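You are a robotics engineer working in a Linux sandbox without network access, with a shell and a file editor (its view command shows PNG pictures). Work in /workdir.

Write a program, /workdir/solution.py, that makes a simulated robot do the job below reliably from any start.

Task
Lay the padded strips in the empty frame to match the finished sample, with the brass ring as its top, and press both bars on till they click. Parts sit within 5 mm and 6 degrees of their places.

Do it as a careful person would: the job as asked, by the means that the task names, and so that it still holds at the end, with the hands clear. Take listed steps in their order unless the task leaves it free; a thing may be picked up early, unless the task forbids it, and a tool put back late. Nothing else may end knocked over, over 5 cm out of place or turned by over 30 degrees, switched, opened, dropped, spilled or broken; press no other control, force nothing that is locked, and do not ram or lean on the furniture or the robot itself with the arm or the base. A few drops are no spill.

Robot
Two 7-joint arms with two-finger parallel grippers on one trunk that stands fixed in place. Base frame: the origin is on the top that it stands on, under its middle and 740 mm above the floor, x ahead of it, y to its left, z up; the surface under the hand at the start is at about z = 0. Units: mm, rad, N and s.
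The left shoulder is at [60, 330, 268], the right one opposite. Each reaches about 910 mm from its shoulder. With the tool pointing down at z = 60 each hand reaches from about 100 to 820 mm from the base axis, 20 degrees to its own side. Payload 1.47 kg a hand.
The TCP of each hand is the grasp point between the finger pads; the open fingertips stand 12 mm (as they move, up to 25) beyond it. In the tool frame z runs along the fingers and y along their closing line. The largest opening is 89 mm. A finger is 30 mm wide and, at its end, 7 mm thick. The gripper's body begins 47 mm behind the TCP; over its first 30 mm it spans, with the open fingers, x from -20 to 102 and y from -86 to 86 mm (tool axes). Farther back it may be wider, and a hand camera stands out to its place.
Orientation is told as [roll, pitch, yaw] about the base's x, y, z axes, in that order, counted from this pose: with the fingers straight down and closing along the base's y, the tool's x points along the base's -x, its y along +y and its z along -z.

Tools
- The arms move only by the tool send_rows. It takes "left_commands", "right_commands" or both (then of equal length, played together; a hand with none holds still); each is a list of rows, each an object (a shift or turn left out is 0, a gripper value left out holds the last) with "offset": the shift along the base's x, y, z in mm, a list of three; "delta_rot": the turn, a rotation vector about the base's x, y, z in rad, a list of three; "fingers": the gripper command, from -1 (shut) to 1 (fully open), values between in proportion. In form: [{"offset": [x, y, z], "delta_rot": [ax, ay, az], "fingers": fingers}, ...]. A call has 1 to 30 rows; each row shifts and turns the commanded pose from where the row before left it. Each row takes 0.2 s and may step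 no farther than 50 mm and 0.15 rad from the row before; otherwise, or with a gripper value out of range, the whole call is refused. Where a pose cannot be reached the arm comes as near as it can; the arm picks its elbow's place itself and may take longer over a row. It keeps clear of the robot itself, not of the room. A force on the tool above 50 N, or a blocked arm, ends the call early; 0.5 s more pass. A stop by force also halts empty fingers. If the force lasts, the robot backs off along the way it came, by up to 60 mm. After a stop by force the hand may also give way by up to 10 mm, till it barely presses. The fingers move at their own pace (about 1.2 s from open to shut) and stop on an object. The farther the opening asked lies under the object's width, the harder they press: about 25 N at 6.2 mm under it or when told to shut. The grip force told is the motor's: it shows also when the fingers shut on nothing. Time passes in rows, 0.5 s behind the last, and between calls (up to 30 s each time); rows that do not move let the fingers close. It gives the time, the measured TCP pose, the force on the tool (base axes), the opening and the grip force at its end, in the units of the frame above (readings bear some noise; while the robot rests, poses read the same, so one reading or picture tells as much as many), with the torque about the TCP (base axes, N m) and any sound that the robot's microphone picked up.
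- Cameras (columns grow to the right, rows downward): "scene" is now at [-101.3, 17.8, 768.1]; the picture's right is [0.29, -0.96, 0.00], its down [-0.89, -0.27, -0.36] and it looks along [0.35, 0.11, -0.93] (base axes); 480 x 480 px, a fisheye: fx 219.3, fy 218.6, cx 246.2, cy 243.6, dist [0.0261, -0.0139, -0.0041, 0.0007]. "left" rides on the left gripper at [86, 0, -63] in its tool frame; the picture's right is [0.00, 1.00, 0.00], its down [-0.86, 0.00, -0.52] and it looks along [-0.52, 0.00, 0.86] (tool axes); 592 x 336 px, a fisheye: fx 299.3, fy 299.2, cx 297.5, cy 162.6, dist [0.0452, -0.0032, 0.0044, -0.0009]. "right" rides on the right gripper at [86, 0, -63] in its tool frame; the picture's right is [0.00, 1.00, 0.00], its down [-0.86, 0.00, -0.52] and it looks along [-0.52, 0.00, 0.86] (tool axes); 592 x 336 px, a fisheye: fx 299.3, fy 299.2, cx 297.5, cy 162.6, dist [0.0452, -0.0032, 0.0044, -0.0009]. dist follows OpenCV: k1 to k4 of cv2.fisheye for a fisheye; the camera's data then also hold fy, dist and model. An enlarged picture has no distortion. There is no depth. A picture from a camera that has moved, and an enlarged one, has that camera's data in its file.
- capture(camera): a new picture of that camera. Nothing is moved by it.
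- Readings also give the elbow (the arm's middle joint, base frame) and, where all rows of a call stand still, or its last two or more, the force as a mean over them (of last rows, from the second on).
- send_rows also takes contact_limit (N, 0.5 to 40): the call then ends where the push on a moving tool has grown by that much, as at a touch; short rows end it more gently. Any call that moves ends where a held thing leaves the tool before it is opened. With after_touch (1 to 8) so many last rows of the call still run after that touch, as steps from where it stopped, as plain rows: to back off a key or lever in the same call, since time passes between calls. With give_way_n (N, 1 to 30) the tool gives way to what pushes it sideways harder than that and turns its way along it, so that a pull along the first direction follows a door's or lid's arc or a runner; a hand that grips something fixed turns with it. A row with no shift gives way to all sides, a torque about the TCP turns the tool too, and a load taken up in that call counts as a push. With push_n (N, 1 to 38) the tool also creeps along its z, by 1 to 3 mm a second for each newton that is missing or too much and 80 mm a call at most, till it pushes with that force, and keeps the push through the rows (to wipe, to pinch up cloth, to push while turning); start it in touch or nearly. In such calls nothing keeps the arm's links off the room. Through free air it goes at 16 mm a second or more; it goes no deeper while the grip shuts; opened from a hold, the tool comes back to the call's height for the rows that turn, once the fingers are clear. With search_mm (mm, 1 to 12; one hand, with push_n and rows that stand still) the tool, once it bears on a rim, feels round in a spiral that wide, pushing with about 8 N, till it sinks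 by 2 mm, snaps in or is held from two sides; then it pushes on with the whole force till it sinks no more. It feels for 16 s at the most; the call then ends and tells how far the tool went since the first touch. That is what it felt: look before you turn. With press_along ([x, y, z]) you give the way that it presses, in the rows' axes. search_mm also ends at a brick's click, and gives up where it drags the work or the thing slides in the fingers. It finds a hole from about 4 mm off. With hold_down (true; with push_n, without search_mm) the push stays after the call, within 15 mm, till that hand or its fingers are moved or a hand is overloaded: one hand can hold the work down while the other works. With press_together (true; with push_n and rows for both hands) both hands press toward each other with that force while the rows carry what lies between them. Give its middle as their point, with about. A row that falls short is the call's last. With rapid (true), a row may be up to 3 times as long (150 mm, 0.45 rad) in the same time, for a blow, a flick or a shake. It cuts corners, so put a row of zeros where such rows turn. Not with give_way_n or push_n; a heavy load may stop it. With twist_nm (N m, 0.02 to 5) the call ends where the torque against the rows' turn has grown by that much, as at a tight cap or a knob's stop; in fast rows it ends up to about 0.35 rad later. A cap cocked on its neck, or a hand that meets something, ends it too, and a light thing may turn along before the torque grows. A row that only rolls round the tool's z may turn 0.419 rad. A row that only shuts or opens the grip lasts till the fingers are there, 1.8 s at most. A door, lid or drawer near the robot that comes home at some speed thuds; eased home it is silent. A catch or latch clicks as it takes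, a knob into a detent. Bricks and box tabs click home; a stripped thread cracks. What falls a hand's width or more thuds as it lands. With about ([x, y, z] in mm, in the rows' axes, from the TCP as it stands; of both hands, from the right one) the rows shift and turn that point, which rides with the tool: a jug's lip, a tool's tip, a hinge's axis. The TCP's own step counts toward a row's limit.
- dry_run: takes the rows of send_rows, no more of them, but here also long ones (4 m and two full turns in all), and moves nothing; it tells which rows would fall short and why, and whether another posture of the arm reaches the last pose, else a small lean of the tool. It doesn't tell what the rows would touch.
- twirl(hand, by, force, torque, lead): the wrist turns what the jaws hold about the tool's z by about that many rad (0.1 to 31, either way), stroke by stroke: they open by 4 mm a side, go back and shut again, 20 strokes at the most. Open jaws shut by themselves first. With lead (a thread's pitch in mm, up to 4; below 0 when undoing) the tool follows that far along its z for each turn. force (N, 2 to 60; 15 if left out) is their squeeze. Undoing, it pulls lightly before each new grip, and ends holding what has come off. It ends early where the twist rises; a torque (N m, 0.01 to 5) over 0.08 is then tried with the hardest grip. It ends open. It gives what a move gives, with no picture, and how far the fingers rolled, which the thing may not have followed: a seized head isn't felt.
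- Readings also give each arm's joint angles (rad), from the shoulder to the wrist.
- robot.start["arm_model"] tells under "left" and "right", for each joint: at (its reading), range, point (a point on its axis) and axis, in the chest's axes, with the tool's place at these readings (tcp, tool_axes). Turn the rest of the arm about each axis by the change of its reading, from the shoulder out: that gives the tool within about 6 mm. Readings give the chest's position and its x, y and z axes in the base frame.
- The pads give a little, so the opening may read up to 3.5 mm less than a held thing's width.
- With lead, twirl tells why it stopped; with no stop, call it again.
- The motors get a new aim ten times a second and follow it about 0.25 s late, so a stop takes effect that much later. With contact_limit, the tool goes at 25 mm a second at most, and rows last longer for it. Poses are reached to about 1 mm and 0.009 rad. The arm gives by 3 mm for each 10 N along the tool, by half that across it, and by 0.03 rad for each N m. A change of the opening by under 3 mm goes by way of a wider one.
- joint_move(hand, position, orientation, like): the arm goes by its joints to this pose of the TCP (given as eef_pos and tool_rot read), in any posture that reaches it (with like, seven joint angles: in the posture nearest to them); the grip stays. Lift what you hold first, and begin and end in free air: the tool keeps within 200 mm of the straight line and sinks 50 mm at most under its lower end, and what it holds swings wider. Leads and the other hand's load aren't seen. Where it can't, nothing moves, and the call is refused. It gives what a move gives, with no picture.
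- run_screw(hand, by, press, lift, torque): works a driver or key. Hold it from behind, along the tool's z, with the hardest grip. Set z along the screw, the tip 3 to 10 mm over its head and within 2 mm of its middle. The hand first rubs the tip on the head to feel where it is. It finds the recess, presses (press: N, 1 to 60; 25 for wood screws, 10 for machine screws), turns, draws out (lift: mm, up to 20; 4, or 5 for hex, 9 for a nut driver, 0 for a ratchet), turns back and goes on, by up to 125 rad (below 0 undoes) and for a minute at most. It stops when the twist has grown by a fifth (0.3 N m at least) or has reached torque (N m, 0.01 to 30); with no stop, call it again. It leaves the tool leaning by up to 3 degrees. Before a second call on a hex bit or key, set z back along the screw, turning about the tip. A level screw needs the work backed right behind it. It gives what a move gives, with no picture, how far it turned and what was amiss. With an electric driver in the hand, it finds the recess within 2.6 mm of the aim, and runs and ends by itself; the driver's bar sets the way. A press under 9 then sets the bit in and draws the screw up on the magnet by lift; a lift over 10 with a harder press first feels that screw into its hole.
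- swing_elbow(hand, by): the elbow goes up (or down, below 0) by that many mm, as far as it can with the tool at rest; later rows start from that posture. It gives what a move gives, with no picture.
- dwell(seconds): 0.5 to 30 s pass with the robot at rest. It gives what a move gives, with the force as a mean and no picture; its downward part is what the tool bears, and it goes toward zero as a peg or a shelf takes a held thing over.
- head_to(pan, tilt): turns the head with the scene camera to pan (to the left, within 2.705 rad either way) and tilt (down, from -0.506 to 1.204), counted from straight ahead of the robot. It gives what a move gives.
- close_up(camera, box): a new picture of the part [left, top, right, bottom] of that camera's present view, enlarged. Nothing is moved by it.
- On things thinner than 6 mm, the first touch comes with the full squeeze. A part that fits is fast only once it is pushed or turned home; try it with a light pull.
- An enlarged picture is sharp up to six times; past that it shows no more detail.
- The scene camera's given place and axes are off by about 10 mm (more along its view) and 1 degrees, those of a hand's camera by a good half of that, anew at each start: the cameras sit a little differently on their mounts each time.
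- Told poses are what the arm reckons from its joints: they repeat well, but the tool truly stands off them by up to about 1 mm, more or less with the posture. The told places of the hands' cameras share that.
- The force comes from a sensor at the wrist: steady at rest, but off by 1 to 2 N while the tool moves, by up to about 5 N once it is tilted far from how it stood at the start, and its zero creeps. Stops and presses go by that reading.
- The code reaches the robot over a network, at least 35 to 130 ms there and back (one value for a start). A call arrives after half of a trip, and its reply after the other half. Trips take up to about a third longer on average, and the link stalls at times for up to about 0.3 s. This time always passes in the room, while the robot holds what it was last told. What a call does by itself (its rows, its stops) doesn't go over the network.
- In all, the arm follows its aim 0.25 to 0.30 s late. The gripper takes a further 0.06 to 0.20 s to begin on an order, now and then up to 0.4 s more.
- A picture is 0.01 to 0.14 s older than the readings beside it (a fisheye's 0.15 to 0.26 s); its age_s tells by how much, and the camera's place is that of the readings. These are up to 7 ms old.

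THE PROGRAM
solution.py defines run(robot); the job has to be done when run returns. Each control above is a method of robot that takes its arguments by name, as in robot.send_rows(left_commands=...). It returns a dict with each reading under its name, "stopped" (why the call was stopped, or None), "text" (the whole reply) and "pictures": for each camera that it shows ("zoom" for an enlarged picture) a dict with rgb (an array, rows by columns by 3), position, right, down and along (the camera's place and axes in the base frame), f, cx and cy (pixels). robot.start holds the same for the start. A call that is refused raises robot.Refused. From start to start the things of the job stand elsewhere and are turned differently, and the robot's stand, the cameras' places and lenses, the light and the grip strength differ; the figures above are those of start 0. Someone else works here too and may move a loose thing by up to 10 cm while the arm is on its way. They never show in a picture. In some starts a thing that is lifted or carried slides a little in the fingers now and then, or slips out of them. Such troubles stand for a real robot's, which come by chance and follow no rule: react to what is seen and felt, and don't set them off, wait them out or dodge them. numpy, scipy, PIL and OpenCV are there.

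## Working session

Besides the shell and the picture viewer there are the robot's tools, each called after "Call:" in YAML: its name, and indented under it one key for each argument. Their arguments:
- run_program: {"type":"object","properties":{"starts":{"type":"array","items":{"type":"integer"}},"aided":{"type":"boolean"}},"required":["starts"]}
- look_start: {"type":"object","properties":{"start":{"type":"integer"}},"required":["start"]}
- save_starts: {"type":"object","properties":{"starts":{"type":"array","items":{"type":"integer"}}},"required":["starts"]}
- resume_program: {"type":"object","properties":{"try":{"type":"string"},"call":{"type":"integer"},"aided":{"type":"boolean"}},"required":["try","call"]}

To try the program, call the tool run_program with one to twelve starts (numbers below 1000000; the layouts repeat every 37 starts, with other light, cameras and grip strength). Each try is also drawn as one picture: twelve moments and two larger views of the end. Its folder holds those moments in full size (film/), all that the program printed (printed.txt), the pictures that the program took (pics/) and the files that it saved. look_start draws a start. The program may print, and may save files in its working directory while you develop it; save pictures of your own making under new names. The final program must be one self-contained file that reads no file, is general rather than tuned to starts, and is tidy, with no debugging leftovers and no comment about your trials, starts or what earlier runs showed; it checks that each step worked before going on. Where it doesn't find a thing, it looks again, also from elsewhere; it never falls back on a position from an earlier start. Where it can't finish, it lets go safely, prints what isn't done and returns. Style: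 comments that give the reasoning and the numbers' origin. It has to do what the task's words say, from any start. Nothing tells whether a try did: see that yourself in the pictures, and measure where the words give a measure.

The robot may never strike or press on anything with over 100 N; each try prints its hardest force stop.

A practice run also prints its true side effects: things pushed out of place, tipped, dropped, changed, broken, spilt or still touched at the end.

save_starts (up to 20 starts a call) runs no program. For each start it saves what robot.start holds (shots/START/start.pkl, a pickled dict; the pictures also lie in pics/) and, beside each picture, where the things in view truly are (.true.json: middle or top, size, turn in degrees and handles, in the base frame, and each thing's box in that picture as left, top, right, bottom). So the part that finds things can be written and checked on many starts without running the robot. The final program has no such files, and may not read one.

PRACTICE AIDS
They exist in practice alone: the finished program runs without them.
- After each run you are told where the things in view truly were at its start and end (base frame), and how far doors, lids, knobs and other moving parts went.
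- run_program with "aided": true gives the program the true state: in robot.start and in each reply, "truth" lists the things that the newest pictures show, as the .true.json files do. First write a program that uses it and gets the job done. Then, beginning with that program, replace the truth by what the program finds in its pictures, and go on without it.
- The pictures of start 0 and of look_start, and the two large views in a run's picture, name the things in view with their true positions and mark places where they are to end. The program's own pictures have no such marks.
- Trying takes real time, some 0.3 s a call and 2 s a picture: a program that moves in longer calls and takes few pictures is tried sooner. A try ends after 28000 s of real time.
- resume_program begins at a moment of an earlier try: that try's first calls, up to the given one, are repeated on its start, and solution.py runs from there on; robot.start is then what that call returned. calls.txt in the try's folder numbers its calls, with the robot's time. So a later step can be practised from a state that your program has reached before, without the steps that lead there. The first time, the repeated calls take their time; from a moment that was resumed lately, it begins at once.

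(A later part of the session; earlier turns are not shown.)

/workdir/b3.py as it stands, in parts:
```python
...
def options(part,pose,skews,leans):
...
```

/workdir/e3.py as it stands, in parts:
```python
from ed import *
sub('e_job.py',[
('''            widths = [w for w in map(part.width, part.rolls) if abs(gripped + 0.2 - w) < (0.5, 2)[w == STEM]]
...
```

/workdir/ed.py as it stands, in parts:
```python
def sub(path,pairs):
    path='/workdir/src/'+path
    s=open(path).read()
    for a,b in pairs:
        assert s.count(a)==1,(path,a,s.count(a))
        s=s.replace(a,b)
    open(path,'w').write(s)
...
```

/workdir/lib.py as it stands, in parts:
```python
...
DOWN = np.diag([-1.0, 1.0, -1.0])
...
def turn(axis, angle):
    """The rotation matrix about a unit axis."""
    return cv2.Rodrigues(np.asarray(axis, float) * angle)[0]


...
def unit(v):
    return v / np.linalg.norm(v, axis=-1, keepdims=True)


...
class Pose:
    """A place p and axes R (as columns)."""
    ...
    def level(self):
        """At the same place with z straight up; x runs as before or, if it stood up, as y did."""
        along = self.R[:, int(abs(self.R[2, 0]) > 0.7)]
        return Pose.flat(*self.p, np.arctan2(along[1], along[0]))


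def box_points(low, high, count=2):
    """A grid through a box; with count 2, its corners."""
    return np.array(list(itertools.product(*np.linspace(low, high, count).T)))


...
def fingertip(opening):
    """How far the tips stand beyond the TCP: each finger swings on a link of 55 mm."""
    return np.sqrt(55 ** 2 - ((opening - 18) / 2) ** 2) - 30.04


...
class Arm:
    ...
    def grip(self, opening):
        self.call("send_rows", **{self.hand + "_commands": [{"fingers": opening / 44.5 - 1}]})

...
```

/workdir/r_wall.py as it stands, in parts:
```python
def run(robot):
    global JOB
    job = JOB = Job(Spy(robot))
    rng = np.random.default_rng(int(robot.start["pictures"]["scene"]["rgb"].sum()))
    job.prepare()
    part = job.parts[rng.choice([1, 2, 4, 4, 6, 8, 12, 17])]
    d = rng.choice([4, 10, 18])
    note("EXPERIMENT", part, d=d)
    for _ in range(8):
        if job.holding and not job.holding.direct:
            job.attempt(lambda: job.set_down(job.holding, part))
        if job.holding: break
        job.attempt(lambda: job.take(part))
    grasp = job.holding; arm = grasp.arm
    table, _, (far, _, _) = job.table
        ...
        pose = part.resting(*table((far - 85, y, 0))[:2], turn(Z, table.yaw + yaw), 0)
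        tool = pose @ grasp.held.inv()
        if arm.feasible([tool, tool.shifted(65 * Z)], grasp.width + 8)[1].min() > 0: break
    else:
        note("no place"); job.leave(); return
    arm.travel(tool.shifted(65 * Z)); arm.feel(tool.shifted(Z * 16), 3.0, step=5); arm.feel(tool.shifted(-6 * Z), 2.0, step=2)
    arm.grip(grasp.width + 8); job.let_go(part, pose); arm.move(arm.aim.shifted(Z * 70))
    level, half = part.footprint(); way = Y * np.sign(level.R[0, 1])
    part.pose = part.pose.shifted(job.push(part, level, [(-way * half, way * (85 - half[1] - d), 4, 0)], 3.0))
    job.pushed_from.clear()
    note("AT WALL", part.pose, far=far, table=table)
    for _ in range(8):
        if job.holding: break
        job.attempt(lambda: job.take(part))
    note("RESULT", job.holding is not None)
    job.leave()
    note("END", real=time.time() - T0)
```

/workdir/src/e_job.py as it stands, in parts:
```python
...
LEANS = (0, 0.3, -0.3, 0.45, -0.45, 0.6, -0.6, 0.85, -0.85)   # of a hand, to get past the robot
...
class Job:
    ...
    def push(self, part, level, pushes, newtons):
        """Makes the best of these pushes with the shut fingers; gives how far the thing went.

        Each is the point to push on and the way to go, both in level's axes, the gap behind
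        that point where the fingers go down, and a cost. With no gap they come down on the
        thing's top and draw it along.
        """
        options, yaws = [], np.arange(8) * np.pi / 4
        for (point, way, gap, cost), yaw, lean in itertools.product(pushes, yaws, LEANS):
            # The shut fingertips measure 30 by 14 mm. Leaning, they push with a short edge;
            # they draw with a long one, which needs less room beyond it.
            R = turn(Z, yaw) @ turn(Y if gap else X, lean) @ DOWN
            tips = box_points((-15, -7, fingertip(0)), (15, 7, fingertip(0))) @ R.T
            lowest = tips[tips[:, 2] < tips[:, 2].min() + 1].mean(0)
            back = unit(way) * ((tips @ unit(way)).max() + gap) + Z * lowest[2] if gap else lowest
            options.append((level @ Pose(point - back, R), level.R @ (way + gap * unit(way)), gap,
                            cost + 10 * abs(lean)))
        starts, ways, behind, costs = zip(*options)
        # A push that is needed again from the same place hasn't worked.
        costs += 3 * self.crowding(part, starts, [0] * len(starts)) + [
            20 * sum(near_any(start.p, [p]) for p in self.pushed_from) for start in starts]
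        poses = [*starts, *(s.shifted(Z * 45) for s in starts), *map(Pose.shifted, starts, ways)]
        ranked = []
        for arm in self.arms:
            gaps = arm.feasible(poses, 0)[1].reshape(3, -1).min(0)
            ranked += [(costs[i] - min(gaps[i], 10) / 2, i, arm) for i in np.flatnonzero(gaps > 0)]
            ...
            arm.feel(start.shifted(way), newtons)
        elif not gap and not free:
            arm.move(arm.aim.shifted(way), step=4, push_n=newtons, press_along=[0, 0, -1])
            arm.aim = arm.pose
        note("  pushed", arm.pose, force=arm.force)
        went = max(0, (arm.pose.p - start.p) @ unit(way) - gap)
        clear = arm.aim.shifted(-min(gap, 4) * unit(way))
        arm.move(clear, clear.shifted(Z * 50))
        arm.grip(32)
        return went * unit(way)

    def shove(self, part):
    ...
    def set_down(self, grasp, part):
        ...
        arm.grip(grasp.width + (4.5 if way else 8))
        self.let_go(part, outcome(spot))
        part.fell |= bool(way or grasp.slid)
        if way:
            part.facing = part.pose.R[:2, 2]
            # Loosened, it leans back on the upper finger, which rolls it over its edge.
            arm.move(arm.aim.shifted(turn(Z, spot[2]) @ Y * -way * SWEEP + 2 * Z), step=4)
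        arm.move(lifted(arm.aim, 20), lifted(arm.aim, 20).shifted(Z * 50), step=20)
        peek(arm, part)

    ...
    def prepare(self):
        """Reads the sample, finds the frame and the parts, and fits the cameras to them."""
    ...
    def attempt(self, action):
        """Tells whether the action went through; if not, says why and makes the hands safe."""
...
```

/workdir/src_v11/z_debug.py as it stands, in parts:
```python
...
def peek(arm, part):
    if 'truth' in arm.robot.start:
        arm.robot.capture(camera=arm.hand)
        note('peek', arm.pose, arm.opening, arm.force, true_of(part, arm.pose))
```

```bash
cd /workdir && python3 - <<'EOF'
s=open('r_wall.py').read()
s=s.replace("[(-way * half, way * (85 - half[1] - d), 4, 0)], 3.0))","[(Z * (half[2] - 4), way * (85 - half[1] - d), 0, 0)], 3.0))\n    peek(arm, part)")
s=s.replace("d = rng.choice([4, 10, 18])","d = rng.choice([12, 18, 26])").replace("[1, 2, 4, 4, 6, 8, 12, 17]","[1, 4, 17, 6, 8, 12, 4, 3]")
open('r_wall.py','w').write(s)
EOF
sed -i 's/        arm.grip(32)\n        return went/XX/' src/e_job.py
cat > /tmp/e.py <<'EOF'
from ed import *
sub('e_job.py',[("        arm.grip(32)\n        return went","        arm.grip(32)\n        peek(arm, part)\n        return went")])
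EOF
PYTHONPATH=. python3 /tmp/e.py; sed -i 's/^    peek(arm, part)$//' r_wall.py; sed -i "s/    if 'truth' in arm.robot.start:/    if 'truth' in arm.robot.start and part:/" src/z_debug.py; echo "    builtins.print('\\\\n' * 3000)" >> r_wall.py; sed -i 's/\\\\n/\\n/' r_wall.py; tail -3 r_wall.py; ./build.sh r_wall.py
```

```text
    job.leave()
    note("END", real=time.time() - T0)
    builtins.print('\n' * 3000)
```

Call:
run_program:
  starts: [261,252,253,255,257]
  aided: true

```text
start 261: the program ran to its end; ended at 168 s after 113 calls; force stops 0; side effects: none; picture: runs/051_start261/film.png
truly, at the start (base frame, mm): patchwork frame middle [367.0, -170.0, 11.0], turned -90.0 degrees; long padded strip middle [245.0, 152.0, 17.0], turned -90.0 degrees; short padded strip middle [156.0, -108.0, 9.0], turned 170.0 degrees; short padded strip middle [289.0, 236.0, 17.0], turned 103.0 degrees; short padded strip middle [452.0, -44.0, 10.0], turned 6.0 degrees; long padded strip middle [341.0, 162.0, 17.0], turned -90.0 degrees; short padded strip middle [122.0, 160.0, 9.0], turned 49.0 degrees; short padded strip middle [433.0, 273.0, 15.0], turned 171.0 degrees; long padded strip middle [622.0, 66.0, 9.0], turned 65.0 degrees; short padded strip middle [437.0, 152.0, 17.0], turned -90.0 degrees; padded square middle [138.0, -6.0, 9.0], turned 18.0 degrees; short padded strip middle [226.0, -424.0, 17.0], turned 173.0 degrees; long padded strip middle [400.0, -577.0, 17.0], turned 103.0 degrees; long padded strip middle [60.0, -513.0, 9.0], turned -62.0 degrees; short padded strip middle [542.0, -456.0, 14.0], turned -180.0 degrees; long padded strip middle [352.0, -378.0, 17.0], turned -93.0 degrees
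truly, at the end (base frame, mm): patchwork frame middle [367.0, -170.0, 11.0], turned -90.0 degrees; long padded strip middle [245.0, 152.0, 17.0], turned -90.0 degrees; short padded strip middle [156.0, -108.0, 9.0], turned 170.0 degrees; short padded strip middle [289.0, 236.0, 17.0], turned 103.0 degrees; short padded strip middle [452.0, -44.0, 10.0], turned 6.0 degrees; long padded strip middle [341.0, 162.0, 17.0], turned -90.0 degrees; short padded strip middle [122.0, 160.0, 9.0], turned 49.0 degrees; short padded strip middle [433.0, 273.0, 15.0], turned 171.0 degrees; long padded strip middle [622.0, 66.0, 9.0], turned 65.0 degrees; short padded strip middle [437.0, 152.0, 17.0], turned -90.0 degrees; padded square middle [138.0, -6.0, 9.0], turned 18.0 degrees; short padded strip middle [226.0, -424.0, 17.0], turned 173.0 degrees; long padded strip middle [400.0, -577.0, 17.0], turned 103.0 degrees; long padded strip middle [60.0, -513.0, 9.0], turned -62.0 degrees; short padded strip middle [542.0, -456.0, 14.0], turned -180.0 degrees; long padded strip middle [352.0, -378.0, 17.0], turned -93.0 degrees

start 252: the program ran to its end; ended at 234 s after 143 calls; force stops 0; side effects: none; picture: runs/051_start252/film.png
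truly, at the start (base frame, mm): patchwork frame middle [381.0, -71.0, 11.0], turned -87.0 degrees; long padded strip middle [245.0, 248.0, 17.0], turned -87.0 degrees; short padded strip middle [468.0, 136.0, 17.0], turned -46.0 degrees; short padded strip middle [72.0, 181.0, 9.0], turned -44.0 degrees; short padded strip middle [299.0, 147.0, 17.0], turned -87.0 degrees; long padded strip middle [346.0, 234.0, 17.0], turned 102.0 degrees; short padded strip middle [136.0, 43.0, 9.0], turned 140.0 degrees; short padded strip middle [387.0, 287.0, 17.0], turned -87.0 degrees; long padded strip middle [396.0, 143.0, 17.0], turned -87.0 degrees; short padded strip middle [511.0, 319.0, 17.0], turned -173.0 degrees; padded square middle [606.0, 117.0, 9.0], turned -12.0 degrees; short padded strip middle [160.0, -496.0, 9.0], turned -71.0 degrees; long padded strip middle [204.0, -316.0, 9.0], turned 85.0 degrees; long padded strip middle [296.0, -425.0, 17.0], turned -168.0 degrees; short padded strip middle [377.0, -337.0, 17.0], turned -7.0 degrees; long padded strip middle [541.0, -320.0, 14.0], turned -60.0 degrees
truly, at the end (base frame, mm): patchwork frame middle [381.0, -71.0, 11.0], turned -87.0 degrees; long padded strip middle [245.0, 248.0, 17.0], turned -87.0 degrees; short padded strip middle [468.0, 136.0, 17.0], turned -46.0 degrees; short padded strip middle [72.0, 181.0, 9.0], turned -44.0 degrees; short padded strip middle [299.0, 147.0, 17.0], turned -87.0 degrees; long padded strip middle [346.0, 234.0, 17.0], turned 102.0 degrees; short padded strip middle [136.0, 43.0, 9.0], turned 140.0 degrees; short padded strip middle [387.0, 287.0, 17.0], turned -87.0 degrees; long padded strip middle [396.0, 143.0, 17.0], turned -87.0 degrees; short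 padded strip middle [511.0, 319.0, 17.0], turned -173.0 degrees; padded square middle [606.0, 117.0, 9.0], turned -12.0 degrees; short padded strip middle [160.0, -496.0, 9.0], turned -71.0 degrees; long padded strip middle [204.0, -316.0, 9.0], turned 85.0 degrees; long padded strip middle [296.0, -425.0, 17.0], turned -168.0 degrees; short padded strip middle [377.0, -337.0, 17.0], turned -7.0 degrees; long padded strip middle [541.0, -320.0, 14.0], turned -60.0 degrees

start 253: the program ran to its end; ended at 192 s after 131 calls; force stops 0; side effects: none; picture: runs/051_start253/film.png
truly, at the start (base frame, mm): patchwork frame middle [366.0, 230.0, 11.0], turned -90.0 degrees; long padded strip middle [245.0, 552.0, 17.0], turned -90.0 degrees; short padded strip middle [73.0, 570.0, 9.0], turned 149.0 degrees; short padded strip middle [293.0, 582.0, 17.0], turned -90.0 degrees; short padded strip middle [578.0, 448.0, 9.0], turned 48.0 degrees; long padded strip middle [341.0, 562.0, 17.0], turned -90.0 degrees; short padded strip middle [333.0, 689.0, 10.0], turned 179.0 degrees; long padded strip middle [350.0, 404.0, 17.0], turned 95.0 degrees; short padded strip middle [437.0, 552.0, 17.0], turned -90.0 degrees; padded square middle [433.0, 389.0, 17.0], turned 20.0 degrees; short padded strip middle [158.0, 148.0, 9.0], turned -91.0 degrees; long padded strip middle [154.0, -166.0, 9.0], turned -31.0 degrees; long padded strip middle [379.0, 34.0, 17.0], turned 29.0 degrees; short padded strip middle [537.0, -167.0, 17.0], turned -104.0 degrees; long padded strip middle [393.0, -94.0, 17.0], turned 97.0 degrees; long padded strip middle [381.0, -209.0, 17.0], turned 26.0 degrees
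truly, at the end (base frame, mm): patchwork frame middle [313.0, 229.0, 11.0], turned -89.0 degrees; long padded strip middle [245.0, 552.0, 17.0], turned -90.0 degrees; short padded strip middle [293.0, 582.0, 17.0], turned -90.0 degrees; short padded strip middle [578.0, 448.0, 9.0], turned 48.0 degrees; long padded strip middle [341.0, 562.0, 17.0], turned -90.0 degrees; short padded strip middle [333.0, 689.0, 10.0], turned 179.0 degrees; long padded strip middle [350.0, 404.0, 17.0], turned 95.0 degrees; short padded strip middle [437.0, 552.0, 17.0], turned -90.0 degrees; padded square middle [433.0, 389.0, 17.0], turned 20.0 degrees; short padded strip middle [158.0, 148.0, 9.0], turned -91.0 degrees; long padded strip middle [154.0, -166.0, 9.0], turned -31.0 degrees; long padded strip middle [379.0, 34.0, 17.0], turned 29.0 degrees; short padded strip middle [537.0, -167.0, 17.0], turned -104.0 degrees; long padded strip middle [393.0, -94.0, 17.0], turned 97.0 degrees; long padded strip middle [616.0, 580.0, 9.0], turned 22.0 degrees; long padded strip middle [242.0, -112.0, 14.0], turned 157.0 degrees

start 255: the program ran to its end; ended at 170 s after 113 calls; force stops 0; side effects: none; picture: runs/051_start255/film.png
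truly, at the start (base frame, mm): patchwork frame middle [373.0, -165.0, 11.0], turned -87.0 degrees; long padded strip middle [143.0, 120.0, 14.0], turned -9.0 degrees; short padded strip middle [210.0, -149.0, 9.0], turned -75.0 degrees; short padded strip middle [292.0, 240.0, 17.0], turned -112.0 degrees; short padded strip middle [282.0, 62.0, 17.0], turned -92.0 degrees; long padded strip middle [351.0, 220.0, 17.0], turned -90.0 degrees; short padded strip middle [127.0, -39.0, 9.0], turned 82.0 degrees; short padded strip middle [177.0, 209.0, 14.0], turned 20.0 degrees; long padded strip middle [387.0, 3.0, 17.0], turned 177.0 degrees; short padded strip middle [656.0, 54.0, 9.0], turned -134.0 degrees; padded square middle [473.0, 72.0, 17.0], turned 125.0 degrees; short padded strip middle [150.0, -471.0, 9.0], turned 117.0 degrees; long padded strip middle [170.0, -635.0, 9.0], turned 50.0 degrees; long padded strip middle [264.0, -419.0, 17.0], turned -83.0 degrees; short padded strip middle [158.0, -307.0, 9.0], turned 55.0 degrees; long padded strip middle [335.0, -456.0, 17.0], turned -101.0 degrees
truly, at the end (base frame, mm): patchwork frame middle [373.0, -165.0, 11.0], turned -87.0 degrees; long padded strip middle [143.0, 120.0, 14.0], turned -9.0 degrees; short padded strip middle [210.0, -149.0, 9.0], turned -75.0 degrees; short padded strip middle [292.0, 240.0, 17.0], turned -112.0 degrees; short padded strip middle [282.0, 62.0, 17.0], turned -92.0 degrees; long padded strip middle [351.0, 220.0, 17.0], turned -90.0 degrees; short padded strip middle [127.0, -39.0, 9.0], turned 82.0 degrees; short padded strip middle [177.0, 209.0, 14.0], turned 20.0 degrees; long padded strip middle [614.0, -457.0, 9.0], turned -45.0 degrees; short padded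 strip middle [656.0, 54.0, 9.0], turned -134.0 degrees; padded square middle [473.0, 72.0, 17.0], turned 125.0 degrees; short padded strip middle [150.0, -471.0, 9.0], turned 117.0 degrees; long padded strip middle [170.0, -635.0, 9.0], turned 50.0 degrees; long padded strip middle [264.0, -419.0, 17.0], turned -83.0 degrees; short padded strip middle [158.0, -307.0, 9.0], turned 55.0 degrees; long padded strip middle [335.0, -456.0, 17.0], turned -101.0 degrees

start 257: the program crashed; ended at 0 s after 1 calls; force stops 0; side effects: none; picture: runs/051_start257/film.png
truly, at the start (base frame, mm): patchwork frame middle [356.0, -166.0, 11.0], turned -90.0 degrees; long padded strip middle [89.0, 151.0, 9.0], turned -42.0 degrees; short padded strip middle [315.0, 55.0, 17.0], turned 7.0 degrees; short padded strip middle [396.0, 2.0, 17.0], turned 171.0 degrees; short padded strip middle [154.0, 23.0, 9.0], turned 30.0 degrees; long padded strip middle [336.0, 209.0, 17.0], turned 80.0 degrees; short padded strip middle [593.0, 110.0, 9.0], turned -125.0 degrees; short padded strip middle [389.0, 182.0, 17.0], turned -90.0 degrees; long padded strip middle [616.0, 7.0, 9.0], turned -163.0 degrees; short padded strip middle [443.0, 178.0, 17.0], turned 82.0 degrees; padded square middle [562.0, 187.0, 9.0], turned 15.0 degrees; short padded strip middle [269.0, -420.0, 17.0], turned -88.0 degrees; long padded strip middle [563.0, -443.0, 10.0], turned -71.0 degrees; long padded strip middle [316.0, -408.0, 17.0], turned -88.0 degrees; short padded strip middle [67.0, -465.0, 9.0], turned 129.0 degrees; long padded strip middle [152.0, -453.0, 9.0], turned 99.0 degrees
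truly, at the end (base frame, mm): patchwork frame middle [356.0, -166.0, 11.0], turned -90.0 degrees; long padded strip middle [89.0, 151.0, 9.0], turned -42.0 degrees; short padded strip middle [315.0, 55.0, 17.0], turned 7.0 degrees; short padded strip middle [396.0, 2.0, 17.0], turned 171.0 degrees; short padded strip middle [154.0, 23.0, 9.0], turned 30.0 degrees; long padded strip middle [336.0, 209.0, 17.0], turned 80.0 degrees; short padded strip middle [593.0, 110.0, 9.0], turned -125.0 degrees; short padded strip middle [389.0, 182.0, 17.0], turned -90.0 degrees; long padded strip middle [616.0, 7.0, 9.0], turned -163.0 degrees; short padded strip middle [443.0, 178.0, 17.0], turned 82.0 degrees; padded square middle [562.0, 187.0, 9.0], turned 15.0 degrees; short padded strip middle [269.0, -420.0, 17.0], turned -88.0 degrees; long padded strip middle [563.0, -443.0, 10.0], turned -71.0 degrees; long padded strip middle [316.0, -408.0, 17.0], turned -88.0 degrees; short padded strip middle [67.0, -465.0, 9.0], turned 129.0 degrees; long padded strip middle [152.0, -453.0, 9.0], turned 99.0 degrees
Traceback (most recent call last):
  File "solution.py", line 2740, in run
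    job.prepare()
    ~~~~~~~~~~~^^
  File "solution.py", line 2547, in prepare
    arm.joint_move(PARKED)
    ~~~~~~~~~~~~~~^^^^^^^^
  File "solution.py", line 545, in joint_move
    reply = self.call("joint_move", hand=self.hand, position=pose.p.tolist(),
  File "solution.py", line 442, in call
    raise Refusal(f"{control} was refused: {why}") from None
<run_path>.Refusal: joint_move was refused: it found no way there; nothing moved
```

```bash
cd /workdir && for s in 261 252 253 255 257; do echo == $s; grep -v "^$" runs/051_start$s/printed.txt | grep -v "   way \|locate\|look \|calibrated" | cut -c1-200; done
```

```text
== 261
  73 #61 EXPERIMENT the orange piece of 112 mm d=12
  88 #69 fit the orange piece of 112 mm <345.6 -532.1 17.0|0.000 -0.001 1.525> q=0.97 L=112.98 o=0.91 e=[1 1] truth=[289.0, 236.0, 17.0],103.0,0
  94 #72 grip right <344.9 -544.5 45.9|0.000 -0.003 1.522> want=[345 -544.7 45.3] width=19.60 direct=True skew=False
 105 #78 push right <629.1 -345.8 35.2|-0.850 0.000 1.593> way=[63 1.4 0] gap=0 cost=6.40
 114 #82   down <629.2 -345.8 37.7|-0.850 0.000 1.592> free=False force=[0 -0.1 0.4]
 118 #83   pushed <691.6 -344.4 32.8|-0.850 0.000 1.592> force=[0.4 -0.1 0.1]
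 120 #86 peek <691.6 -344.3 83.4|-0.850 0.000 1.592> 32.00 [0.3 0.2 -0.2] [289.0, 236.0, 17.0],103.0,0
 120 #86 AT WALL <705.1 -344.1 9.0|0.000 0.000 1.593> far=719.66 table=<0.0 0.0 0.0|0.000 0.000 0.023>
 132 #95 fit the orange piece of 112 mm <661.3 -344.9 12.4|1.593 -0.043 1.600> q=0.83 L=112.33 o=0.87 e=[1 1] truth=[289.0, 236.0, 17.0],103.0,0
 136 #98 fit the orange piece of 112 mm <660.9 -344.9 10.0|1.571 -0.000 1.592> q=0.85 L=113.07 o=0.85 e=[1 1] truth=[289.0, 236.0, 17.0],103.0,0
 145 #102 grip right <660.9 -344.5 35.1|-0.000 0.002 1.592> want=[660.9 -344.9 34.8] width=18.00 direct=False skew=False
 146 #103 RESULT True
 146 #103 set down [650 -570 1.2] <636.1 -563.9 31.8|-0.650 0.000 1.178> way=-1.00
 158 #107 down <635.6 -564.0 32.0|-0.650 -0.002 1.174> want=[636.1 -563.9 31.8] force=[0.6 0 0.1]
 163 #111 peek <601.9 -549.2 100.0|-0.647 -0.001 1.176> 22.00 [-0.3 -0.4 -0.3] [289.0, 236.0, 17.0],103.0,0
 168 #113 END real=239.57
== 252
  72 #61 EXPERIMENT a bar d=18
  88 #69 fit a bar <463.0 -359.3 17.0|-0.000 0.001 1.569> q=0.94 L=225.00 o=0.88 e=[1 1] truth=[541.0, -320.0, 14.0],-60.0,7
  94 #72 grip right <463.3 -315.0 43.4|0.002 -0.002 -1.574> want=[463.1 -314.8 42.6] width=26.00 direct=True skew=False
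 107 #78 push right <637.3 -337.1 38.7|0.450 -0.000 -1.560> way=[54 0.6 0] gap=0 cost=0.72
 117 #82   down <638.3 -336.2 41.8|0.450 -0.002 -1.562> free=False force=[0 -0.1 0.2]
 120 #83   pushed <692.3 -337.0 29.8|0.450 -0.002 -1.562> force=[0.2 0.1 0.4]
 123 #86 peek <691.5 -337.1 80.4|0.450 -0.002 -1.562> 32.00 [0.1 0.3 0] [541.0, -320.0, 14.0],-60.0,7
 123 #86 AT WALL <696.5 -336.4 9.0|0.000 0.000 -1.560> far=722.67 table=<0.0 0.0 0.0|0.000 0.000 0.011>
 137 #95 fit a bar <651.5 -335.9 11.2|0.395 0.001 1.578> q=0.77 L=225.00 o=0.66 e=[1 1] truth=[541.0, -320.0, 14.0],-60.0,7
 137 #95 push right <681.6 -414.4 38.6|-0.000 -0.300 -0.778> way=[-39 -0.3 0] gap=4 cost=-26.44
 154 #99   down <681.6 -414.6 39.1|0.002 -0.295 -0.780> free=True force=[-0.1 0.1 0.2]
 157 #100   pushed <643.1 -414.4 39.4|0.002 -0.295 -0.780> force=[0.7 -0.1 1.1]
 159 #103 peek <646.1 -414.4 89.7|-0.004 -0.302 -0.779> 32.00 [0 0.2 0.1] [541.0, -320.0, 14.0],-60.0,7
 172 #111 fit a bar <639.8 -332.8 11.2|-0.393 -0.002 1.419> q=0.81 L=225.00 o=0.77 e=[1 1] truth=[541.0, -320.0, 14.0],-60.0,7
 179 #115 grip right <623.4 -375.6 34.5|-0.393 -0.005 1.421> want=[623.4 -375.3 34.9] width=18.00 direct=True skew=False
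 180 #116 TROUBLE the fingers shut to 18.0 mm on a bar
 192 #124    section <638.3 -335.6 11.4|1.152 -0.018 1.415> roll=1.15 ways=[-2 3.6 1.9 -2.5] best=3.59
 192 #124 fit a bar <639.0 -335.4 10.3|1.143 -0.001 1.417> q=0.86 L=225.00 o=0.90 e=[1 1] truth=[541.0, -320.0, 14.0],-60.0,7
 201 #128    section <638.4 -335.7 11.7|1.152 -0.011 1.416> roll=1.15 ways=[-2.8 5 1.9 -3.1] best=4.97
 201 #128 fit a bar <638.9 -335.4 10.3|1.143 -0.000 1.418> q=0.81 L=225.00 o=0.86 e=[1 1] truth=[541.0, -320.0, 14.0],-60.0,7
 214 #133 grip right <620.6 -377.6 36.0|-0.426 0.002 1.421> want=[620.7 -377.6 35.6] width=18.00 direct=False skew=False
 216 #134 RESULT True
 216 #134 set down [620 -540 1.2] <587.2 -574.6 33.6|-0.650 0.000 1.178> way=-1.00
 224 #137 down <587.3 -574.8 33.3|-0.651 0.000 1.177> want=[587.2 -574.6 33.6] force=[-0.1 0.2 0.9]
 228 #141 peek <553.8 -561.2 101.4|-0.651 0.002 1.177> 21.90 [0.1 -0.1 0.1] [541.0, -320.0, 14.0],-60.0,7
 234 #143 END real=367.14
== 253
  95 #77 EXPERIMENT the orange piece of 112 mm d=18
  95 #78 refused <258.8 125.0 1099.6|0.932 -0.426 1.069> <417.6 -77.3 360.0|-0.000 0.000 3.059> q=[7.7 -1.1 0.2 6.1 0.1 4.9 10.5] to=[8.5 2.4 0 13.6 0 15.4 7.7]
 110 #86 fit the orange piece of 112 mm <381.4 -208.3 17.0|-0.000 -0.000 0.458> q=0.97 L=112.98 o=0.93 e=[1 1] truth=[381.0, -209.0, 17.0],26.0,0
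 115 #89 grip left <381.4 -208.4 46.6|0.000 0.000 -2.682> want=[381.4 -208.3 45.5] width=19.70 direct=True skew=False
 129 #96 push left <636.0 437.1 38.0|0.600 0.000 -1.574> way=[57 -0.2 0] gap=0 cost=2.09
 139 #100   down <636.3 437.1 40.9|0.600 0.000 -1.576> free=False force=[-0.5 0.4 0.2]
 142 #101   pushed <692.8 437.5 35.2|0.600 0.000 -1.576> force=[-0.8 0.6 -0.5]
 145 #104 peek <692.5 437.8 85.1|0.600 0.002 -1.574> 32.10 [-0.4 0.3 -0.8] [662.0, 438.0, 10.0],90.0,90
 145 #104 AT WALL <700.7 436.9 9.0|0.000 0.000 1.568> far=727.62 table=<0.0 0.0 0.0|0.000 0.000 -0.003>
 156 #112 fit the orange piece of 112 mm <662.4 437.4 10.0|1.571 -0.000 1.571> q=0.84 L=112.62 o=0.85 e=[1 1] truth=[662.0, 438.0, 10.0],90.0,90
 160 #115 fit the orange piece of 112 mm <662.5 437.2 10.0|1.571 -0.000 1.571> q=0.86 L=112.24 o=0.85 e=[1 1] truth=[293.0, 582.0, 17.0],-90.0,0
 168 #119 grip left <662.5 437.1 35.4|0.000 0.000 -1.571> want=[662.4 437.2 35] width=18.10 direct=False skew=False
 170 #120 RESULT True
 170 #120 set down [620 570 3.5] <614.0 584.2 32.0|0.650 0.000 -2.749> way=1.00
 180 #124 down <614.0 584.2 32.8|0.646 -0.002 -2.749> want=[614 584.2 32] force=[-0.2 0.5 0.2]
 185 #128 peek <600.0 617.7 100.5|0.647 -0.004 -2.749> 21.90 [-0.5 -1.1 -0.7] [616.0, 580.0, 9.0],22.0,0
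 192 #131 END real=278.43
== 255
  74 #61 EXPERIMENT the cream piece of 92 mm d=26
  89 #69 fit the cream piece of 92 mm <386.0 1.7 17.0|0.000 0.000 3.088> q=0.87 L=93.15 o=0.90 e=[1 1] truth=[387.0, 3.0, 17.0],177.0,0
  96 #73 grip right <386.0 1.8 45.1|-0.002 0.002 -0.051> want=[386 1.7 45.1] width=19.50 direct=True skew=False
 112 #80 push right <648.1 -371.5 38.6|-0.450 0.000 1.556> way=[49 -0.7 0] gap=0 cost=-0.12
 120 #84   down <648.4 -371.7 41.1|-0.451 0.002 1.555> free=False force=[-0.3 0.2 0.6]
 124 #85   pushed <697.1 -372.4 36.3|-0.451 0.002 1.555> force=[0 0.2 0.1]
 126 #88 peek <697.4 -372.5 86.0|-0.451 0.002 1.553> 32.00 [0.1 0.1 0.1] [671.0, -371.0, 10.0],-91.0,90
 126 #88 AT WALL <701.2 -372.3 9.0|0.000 0.000 -1.586> far=742.79 table=<0.0 0.0 0.0|0.000 0.000 -0.015>
 136 #96 fit the cream piece of 92 mm <670.1 -371.0 10.0|1.571 -0.000 1.557> q=0.75 L=92.24 o=0.87 e=[1 1] truth=[671.0, -371.0, 10.0],-91.0,90
 140 #99 fit the cream piece of 92 mm <669.9 -371.1 10.0|1.571 -0.000 1.559> q=0.73 L=92.03 o=0.84 e=[1 1] truth=[671.0, -371.0, 10.0],-91.0,90
 149 #103 grip right <670.1 -371.1 34.8|0.002 0.002 1.561> want=[669.9 -371.1 34.6] width=17.90 direct=False skew=False
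 150 #104 RESULT True
 150 #104 set down [620 -450 2.4] <609.4 -460.7 31.6|-0.650 0.000 2.356> way=-1.00
 160 #107 down <609.5 -460.6 31.7|-0.646 0.000 2.356> want=[609.4 -460.7 31.6] force=[-0.1 0.1 0.2]
 165 #111 peek <583.7 -486.1 99.8|-0.646 0.000 2.356> 22.10 [-0.2 0.4 -0.3] [614.0, -457.0, 9.0],-45.0,0
 170 #113 END real=248.32
== 257
Traceback (most recent call last):
  File "solution.py", line 2740, in run
    job.prepare()
    ~~~~~~~~~~~^^
  File "solution.py", line 2547, in prepare
    arm.joint_move(PARKED)
    ~~~~~~~~~~~~~~^^^^^^^^
  File "solution.py", line 545, in joint_move
    reply = self.call("joint_move", hand=self.hand, position=pose.p.tolist(),
  File "solution.py", line 442, in call
    raise Refusal(f"{control} was refused: {why}") from None
<run_path>.Refusal: joint_move was refused: it found no way there; nothing moved
```

```bash
cd /workdir && cat > /tmp/e.py <<'EOF'
from ed import *
s=open('src/e_job.py').read()
a=s.index('        options, yaws = [], np.arange(8) * np.pi / 4\n'); b=s.index('        starts, ways, behind, costs = zip(*options)')
new='''        options, leans = [], [(Z, 0), *itertools.product((X, Y), LEANS[1:])]
        for yaw, (axis, lean) in itertools.product(np.arange(8) * np.pi / 4, leans):
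            R = turn(Z, yaw) @ turn(axis, lean) @ DOWN
            # The shut fingertips measure 30 by 14 mm, and their last 9 mm may touch the thing.
            tips = box_points((-15, -7, fingertip(0) - 9), (15, 7, fingertip(0))) @ R.T
            lowest = tips[tips[:, 2] < tips[:, 2].min() + 1].mean(0)
            for point, way, gap, cost in pushes:
                ahead, start = unit(way), point - lowest
                if gap:
                    # If the corner that leads is a high one, it rides up on the thing and jams it.
                    leading = max(tips - lowest, key=lambda tip: tip @ (ahead - Z / 100))
                    start, cost = start - ahead * (leading @ ahead + gap), cost + 2 * leading[2]
                options.append((level @ Pose(start, R), level.R @ (way + gap * ahead), gap,
                                cost + 10 * abs(lean)))
'''
open('src/e_job.py','w').write(s[:a]+new+s[b:])
s=open('r_wall.py').read()
s=s.replace("[(Z * (half[2] - 4), way * (85 - half[1] - d), 0, 0)], 3.0))","[(-way * half - 5 * Z, way * (85 - half[1] - d), 4, 0)], 3.0))")
s=s.replace("    job.prepare()\n","    while not job.ready: job.attempt(job.prepare)\n").replace("[12, 18, 26]","[10, 16, 24]")
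open('r_wall.py','w').write(s)
EOF
PYTHONPATH=. python3 /tmp/e.py; ./build.sh r_wall.py
```

```text
(no output)
```

Call:
run_program:
  starts: [261,252,253,255,257,258]
  aided: true

```text
start 261: the program ran to its end; ended at 151 s after 108 calls; force stops 0; side effects: none; picture: runs/052_start261/film.png
truly, at the start (base frame, mm): patchwork frame middle [367.0, -170.0, 11.0], turned -90.0 degrees; long padded strip middle [245.0, 152.0, 17.0], turned -90.0 degrees; short padded strip middle [156.0, -108.0, 9.0], turned 170.0 degrees; short padded strip middle [289.0, 236.0, 17.0], turned 103.0 degrees; short padded strip middle [452.0, -44.0, 10.0], turned 6.0 degrees; long padded strip middle [341.0, 162.0, 17.0], turned -90.0 degrees; short padded strip middle [122.0, 160.0, 9.0], turned 49.0 degrees; short padded strip middle [433.0, 273.0, 15.0], turned 171.0 degrees; long padded strip middle [622.0, 66.0, 9.0], turned 65.0 degrees; short padded strip middle [437.0, 152.0, 17.0], turned -90.0 degrees; padded square middle [138.0, -6.0, 9.0], turned 18.0 degrees; short padded strip middle [226.0, -424.0, 17.0], turned 173.0 degrees; long padded strip middle [400.0, -577.0, 17.0], turned 103.0 degrees; long padded strip middle [60.0, -513.0, 9.0], turned -62.0 degrees; short padded strip middle [542.0, -456.0, 14.0], turned -180.0 degrees; long padded strip middle [352.0, -378.0, 17.0], turned -93.0 degrees
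truly, at the end (base frame, mm): patchwork frame middle [367.0, -170.0, 11.0], turned -90.0 degrees; long padded strip middle [245.0, 152.0, 17.0], turned -90.0 degrees; short padded strip middle [156.0, -108.0, 9.0], turned 170.0 degrees; short padded strip middle [289.0, 236.0, 17.0], turned 103.0 degrees; short padded strip middle [452.0, -44.0, 10.0], turned 6.0 degrees; long padded strip middle [341.0, 162.0, 17.0], turned -90.0 degrees; short padded strip middle [122.0, 160.0, 9.0], turned 49.0 degrees; short padded strip middle [433.0, 273.0, 15.0], turned 171.0 degrees; long padded strip middle [622.0, 66.0, 9.0], turned 65.0 degrees; short padded strip middle [437.0, 152.0, 17.0], turned -90.0 degrees; padded square middle [138.0, -6.0, 9.0], turned 18.0 degrees; short padded strip middle [226.0, -424.0, 17.0], turned 173.0 degrees; long padded strip middle [400.0, -577.0, 17.0], turned 103.0 degrees; long padded strip middle [60.0, -513.0, 9.0], turned -62.0 degrees; short padded strip middle [542.0, -456.0, 14.0], turned -180.0 degrees; long padded strip middle [352.0, -378.0, 17.0], turned -93.0 degrees

start 252: the program ran to its end; ended at 413 s after 223 calls; force stops 0; side effects: none; picture: runs/052_start252/film.png
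truly, at the start (base frame, mm): patchwork frame middle [381.0, -71.0, 11.0], turned -87.0 degrees; long padded strip middle [245.0, 248.0, 17.0], turned -87.0 degrees; short padded strip middle [468.0, 136.0, 17.0], turned -46.0 degrees; short padded strip middle [72.0, 181.0, 9.0], turned -44.0 degrees; short padded strip middle [299.0, 147.0, 17.0], turned -87.0 degrees; long padded strip middle [346.0, 234.0, 17.0], turned 102.0 degrees; short padded strip middle [136.0, 43.0, 9.0], turned 140.0 degrees; short padded strip middle [387.0, 287.0, 17.0], turned -87.0 degrees; long padded strip middle [396.0, 143.0, 17.0], turned -87.0 degrees; short padded strip middle [511.0, 319.0, 17.0], turned -173.0 degrees; padded square middle [606.0, 117.0, 9.0], turned -12.0 degrees; short padded strip middle [160.0, -496.0, 9.0], turned -71.0 degrees; long padded strip middle [204.0, -316.0, 9.0], turned 85.0 degrees; long padded strip middle [296.0, -425.0, 17.0], turned -168.0 degrees; short padded strip middle [377.0, -337.0, 17.0], turned -7.0 degrees; long padded strip middle [541.0, -320.0, 14.0], turned -60.0 degrees
truly, at the end (base frame, mm): patchwork frame middle [381.0, -71.0, 11.0], turned -87.0 degrees; long padded strip middle [245.0, 248.0, 17.0], turned -87.0 degrees; short padded strip middle [468.0, 136.0, 17.0], turned -46.0 degrees; short padded strip middle [72.0, 181.0, 9.0], turned -44.0 degrees; short padded strip middle [299.0, 147.0, 17.0], turned -87.0 degrees; long padded strip middle [346.0, 234.0, 17.0], turned 102.0 degrees; short padded strip middle [136.0, 43.0, 9.0], turned 140.0 degrees; short padded strip middle [387.0, 287.0, 17.0], turned -87.0 degrees; long padded strip middle [396.0, 143.0, 17.0], turned -87.0 degrees; short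 padded strip middle [511.0, 319.0, 17.0], turned -173.0 degrees; padded square middle [606.0, 117.0, 9.0], turned -12.0 degrees; short padded strip middle [160.0, -496.0, 9.0], turned -71.0 degrees; long padded strip middle [204.0, -316.0, 9.0], turned 85.0 degrees; long padded strip middle [296.0, -425.0, 17.0], turned -168.0 degrees; short padded strip middle [377.0, -337.0, 17.0], turned -7.0 degrees; long padded strip middle [541.0, -320.0, 14.0], turned -60.0 degrees

start 253: the program ran to its end; ended at 160 s after 114 calls; force stops 0; side effects: none; picture: runs/052_start253/film.png
truly, at the start (base frame, mm): patchwork frame middle [366.0, 230.0, 11.0], turned -90.0 degrees; long padded strip middle [245.0, 552.0, 17.0], turned -90.0 degrees; short padded strip middle [73.0, 570.0, 9.0], turned 149.0 degrees; short padded strip middle [293.0, 582.0, 17.0], turned -90.0 degrees; short padded strip middle [578.0, 448.0, 9.0], turned 48.0 degrees; long padded strip middle [341.0, 562.0, 17.0], turned -90.0 degrees; short padded strip middle [333.0, 689.0, 10.0], turned 179.0 degrees; long padded strip middle [350.0, 404.0, 17.0], turned 95.0 degrees; short padded strip middle [437.0, 552.0, 17.0], turned -90.0 degrees; padded square middle [433.0, 389.0, 17.0], turned 20.0 degrees; short padded strip middle [158.0, 148.0, 9.0], turned -91.0 degrees; long padded strip middle [154.0, -166.0, 9.0], turned -31.0 degrees; long padded strip middle [379.0, 34.0, 17.0], turned 29.0 degrees; short padded strip middle [537.0, -167.0, 17.0], turned -104.0 degrees; long padded strip middle [393.0, -94.0, 17.0], turned 97.0 degrees; long padded strip middle [381.0, -209.0, 17.0], turned 26.0 degrees
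truly, at the end (base frame, mm): patchwork frame middle [366.0, 230.0, 11.0], turned -90.0 degrees; long padded strip middle [245.0, 552.0, 17.0], turned -90.0 degrees; short padded strip middle [293.0, 582.0, 17.0], turned -90.0 degrees; short padded strip middle [578.0, 448.0, 9.0], turned 48.0 degrees; long padded strip middle [341.0, 562.0, 17.0], turned -90.0 degrees; short padded strip middle [333.0, 689.0, 10.0], turned 179.0 degrees; long padded strip middle [350.0, 404.0, 17.0], turned 95.0 degrees; short padded strip middle [437.0, 552.0, 17.0], turned -90.0 degrees; padded square middle [433.0, 389.0, 17.0], turned 20.0 degrees; short padded strip middle [158.0, 148.0, 9.0], turned -91.0 degrees; long padded strip middle [154.0, -166.0, 9.0], turned -31.0 degrees; long padded strip middle [379.0, 34.0, 17.0], turned 29.0 degrees; short padded strip middle [537.0, -167.0, 17.0], turned -104.0 degrees; long padded strip middle [393.0, -94.0, 17.0], turned 97.0 degrees; long padded strip middle [650.0, 570.0, 9.0], turned -68.0 degrees; long padded strip middle [242.0, -112.0, 14.0], turned 157.0 degrees

start 255: the program ran to its end; ended at 178 s after 123 calls; force stops 0; side effects: none; picture: runs/052_start255/film.png
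truly, at the start (base frame, mm): patchwork frame middle [373.0, -165.0, 11.0], turned -87.0 degrees; long padded strip middle [143.0, 120.0, 14.0], turned -9.0 degrees; short padded strip middle [210.0, -149.0, 9.0], turned -75.0 degrees; short padded strip middle [292.0, 240.0, 17.0], turned -112.0 degrees; short padded strip middle [282.0, 62.0, 17.0], turned -92.0 degrees; long padded strip middle [351.0, 220.0, 17.0], turned -90.0 degrees; short padded strip middle [127.0, -39.0, 9.0], turned 82.0 degrees; short padded strip middle [177.0, 209.0, 14.0], turned 20.0 degrees; long padded strip middle [387.0, 3.0, 17.0], turned 177.0 degrees; short padded strip middle [656.0, 54.0, 9.0], turned -134.0 degrees; padded square middle [473.0, 72.0, 17.0], turned 125.0 degrees; short padded strip middle [150.0, -471.0, 9.0], turned 117.0 degrees; long padded strip middle [170.0, -635.0, 9.0], turned 50.0 degrees; long padded strip middle [264.0, -419.0, 17.0], turned -83.0 degrees; short padded strip middle [158.0, -307.0, 9.0], turned 55.0 degrees; long padded strip middle [335.0, -456.0, 17.0], turned -101.0 degrees
truly, at the end (base frame, mm): patchwork frame middle [373.0, -165.0, 11.0], turned -87.0 degrees; long padded strip middle [143.0, 120.0, 14.0], turned -9.0 degrees; short padded strip middle [210.0, -149.0, 9.0], turned -75.0 degrees; short padded strip middle [292.0, 240.0, 17.0], turned -112.0 degrees; short padded strip middle [282.0, 62.0, 17.0], turned -92.0 degrees; long padded strip middle [351.0, 220.0, 17.0], turned -90.0 degrees; short padded strip middle [127.0, -39.0, 9.0], turned 82.0 degrees; short padded strip middle [177.0, 209.0, 14.0], turned 20.0 degrees; long padded strip middle [588.0, 121.0, 9.0], turned -92.0 degrees; short padded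 strip middle [654.0, 54.0, 9.0], turned -134.0 degrees; padded square middle [473.0, 72.0, 17.0], turned 125.0 degrees; short padded strip middle [150.0, -471.0, 9.0], turned 117.0 degrees; long padded strip middle [170.0, -635.0, 9.0], turned 50.0 degrees; long padded strip middle [264.0, -419.0, 17.0], turned -83.0 degrees; short padded strip middle [158.0, -307.0, 9.0], turned 55.0 degrees; long padded strip middle [335.0, -456.0, 17.0], turned -101.0 degrees

start 257: the program ran to its end; ended at 250 s after 143 calls; force stops 0; side effects: none; picture: runs/052_start257/film.png
truly, at the start (base frame, mm): patchwork frame middle [356.0, -166.0, 11.0], turned -90.0 degrees; long padded strip middle [89.0, 151.0, 9.0], turned -42.0 degrees; short padded strip middle [315.0, 55.0, 17.0], turned 7.0 degrees; short padded strip middle [396.0, 2.0, 17.0], turned 171.0 degrees; short padded strip middle [154.0, 23.0, 9.0], turned 30.0 degrees; long padded strip middle [336.0, 209.0, 17.0], turned 80.0 degrees; short padded strip middle [593.0, 110.0, 9.0], turned -125.0 degrees; short padded strip middle [389.0, 182.0, 17.0], turned -90.0 degrees; long padded strip middle [616.0, 7.0, 9.0], turned -163.0 degrees; short padded strip middle [443.0, 178.0, 17.0], turned 82.0 degrees; padded square middle [562.0, 187.0, 9.0], turned 15.0 degrees; short padded strip middle [269.0, -420.0, 17.0], turned -88.0 degrees; long padded strip middle [563.0, -443.0, 10.0], turned -71.0 degrees; long padded strip middle [316.0, -408.0, 17.0], turned -88.0 degrees; short padded strip middle [67.0, -465.0, 9.0], turned 129.0 degrees; long padded strip middle [152.0, -453.0, 9.0], turned 99.0 degrees
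truly, at the end (base frame, mm): patchwork frame middle [356.0, -166.0, 11.0], turned -90.0 degrees; long padded strip middle [89.0, 151.0, 9.0], turned -42.0 degrees; short padded strip middle [315.0, 55.0, 17.0], turned 7.0 degrees; short padded strip middle [396.0, 2.0, 17.0], turned 171.0 degrees; short padded strip middle [154.0, 23.0, 9.0], turned 30.0 degrees; long padded strip middle [336.0, 209.0, 17.0], turned 80.0 degrees; short padded strip middle [593.0, 110.0, 9.0], turned -125.0 degrees; short padded strip middle [389.0, 182.0, 17.0], turned -90.0 degrees; long padded strip middle [616.0, 7.0, 9.0], turned -163.0 degrees; short padded strip middle [443.0, 178.0, 17.0], turned 82.0 degrees; padded square middle [562.0, 187.0, 9.0], turned 15.0 degrees; short padded strip middle [269.0, -420.0, 17.0], turned -88.0 degrees; long padded strip middle [563.0, -443.0, 10.0], turned -71.0 degrees; long padded strip middle [316.0, -408.0, 17.0], turned -88.0 degrees; short padded strip middle [67.0, -465.0, 9.0], turned 129.0 degrees; long padded strip middle [152.0, -453.0, 9.0], turned 99.0 degrees

start 258: the program ran to its end; ended at 155 s after 106 calls; force stops 0; side effects: none; picture: runs/052_start258/film.png
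truly, at the start (base frame, mm): patchwork frame middle [366.0, 230.0, 11.0], turned -90.0 degrees; long padded strip middle [245.0, 552.0, 17.0], turned -90.0 degrees; short padded strip middle [171.0, 284.0, 9.0], turned -89.0 degrees; short padded strip middle [294.0, 676.0, 16.0], turned -79.0 degrees; short padded strip middle [191.0, 425.0, 9.0], turned -92.0 degrees; long padded strip middle [341.0, 562.0, 17.0], turned -90.0 degrees; short padded strip middle [490.0, 404.0, 17.0], turned 140.0 degrees; short padded strip middle [94.0, 564.0, 9.0], turned 105.0 degrees; long padded strip middle [357.0, 444.0, 17.0], turned -168.0 degrees; short padded strip middle [413.0, 583.0, 17.0], turned -101.0 degrees; padded square middle [598.0, 392.0, 9.0], turned -94.0 degrees; short padded strip middle [405.0, -139.0, 17.0], turned 75.0 degrees; long padded strip middle [139.0, -223.0, 9.0], turned -35.0 degrees; long padded strip middle [293.0, -8.0, 17.0], turned -90.0 degrees; short padded strip middle [97.0, 52.0, 9.0], turned -120.0 degrees; long padded strip middle [170.0, 148.0, 9.0], turned -78.0 degrees
truly, at the end (base frame, mm): patchwork frame middle [366.0, 230.0, 11.0], turned -90.0 degrees; long padded strip middle [245.0, 552.0, 17.0], turned -90.0 degrees; short padded strip middle [650.0, 541.0, 9.0], turned -68.0 degrees; short padded strip middle [191.0, 425.0, 9.0], turned -92.0 degrees; long padded strip middle [341.0, 562.0, 17.0], turned -90.0 degrees; short padded strip middle [490.0, 404.0, 17.0], turned 140.0 degrees; long padded strip middle [357.0, 444.0, 17.0], turned -168.0 degrees; short padded strip middle [413.0, 583.0, 17.0], turned -101.0 degrees; padded square middle [595.0, 391.0, 9.0], turned -93.0 degrees; short padded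 strip middle [405.0, -139.0, 17.0], turned 75.0 degrees; long padded strip middle [139.0, -223.0, 9.0], turned -35.0 degrees; long padded strip middle [293.0, -8.0, 17.0], turned -90.0 degrees; short padded strip middle [97.0, 52.0, 9.0], turned -120.0 degrees; long padded strip middle [170.0, 148.0, 9.0], turned -78.0 degrees; long padded strip middle [111.0, -119.0, 9.0], turned 152.0 degrees; long padded strip middle [647.0, -18.0, 9.0], turned -117.0 degrees
```

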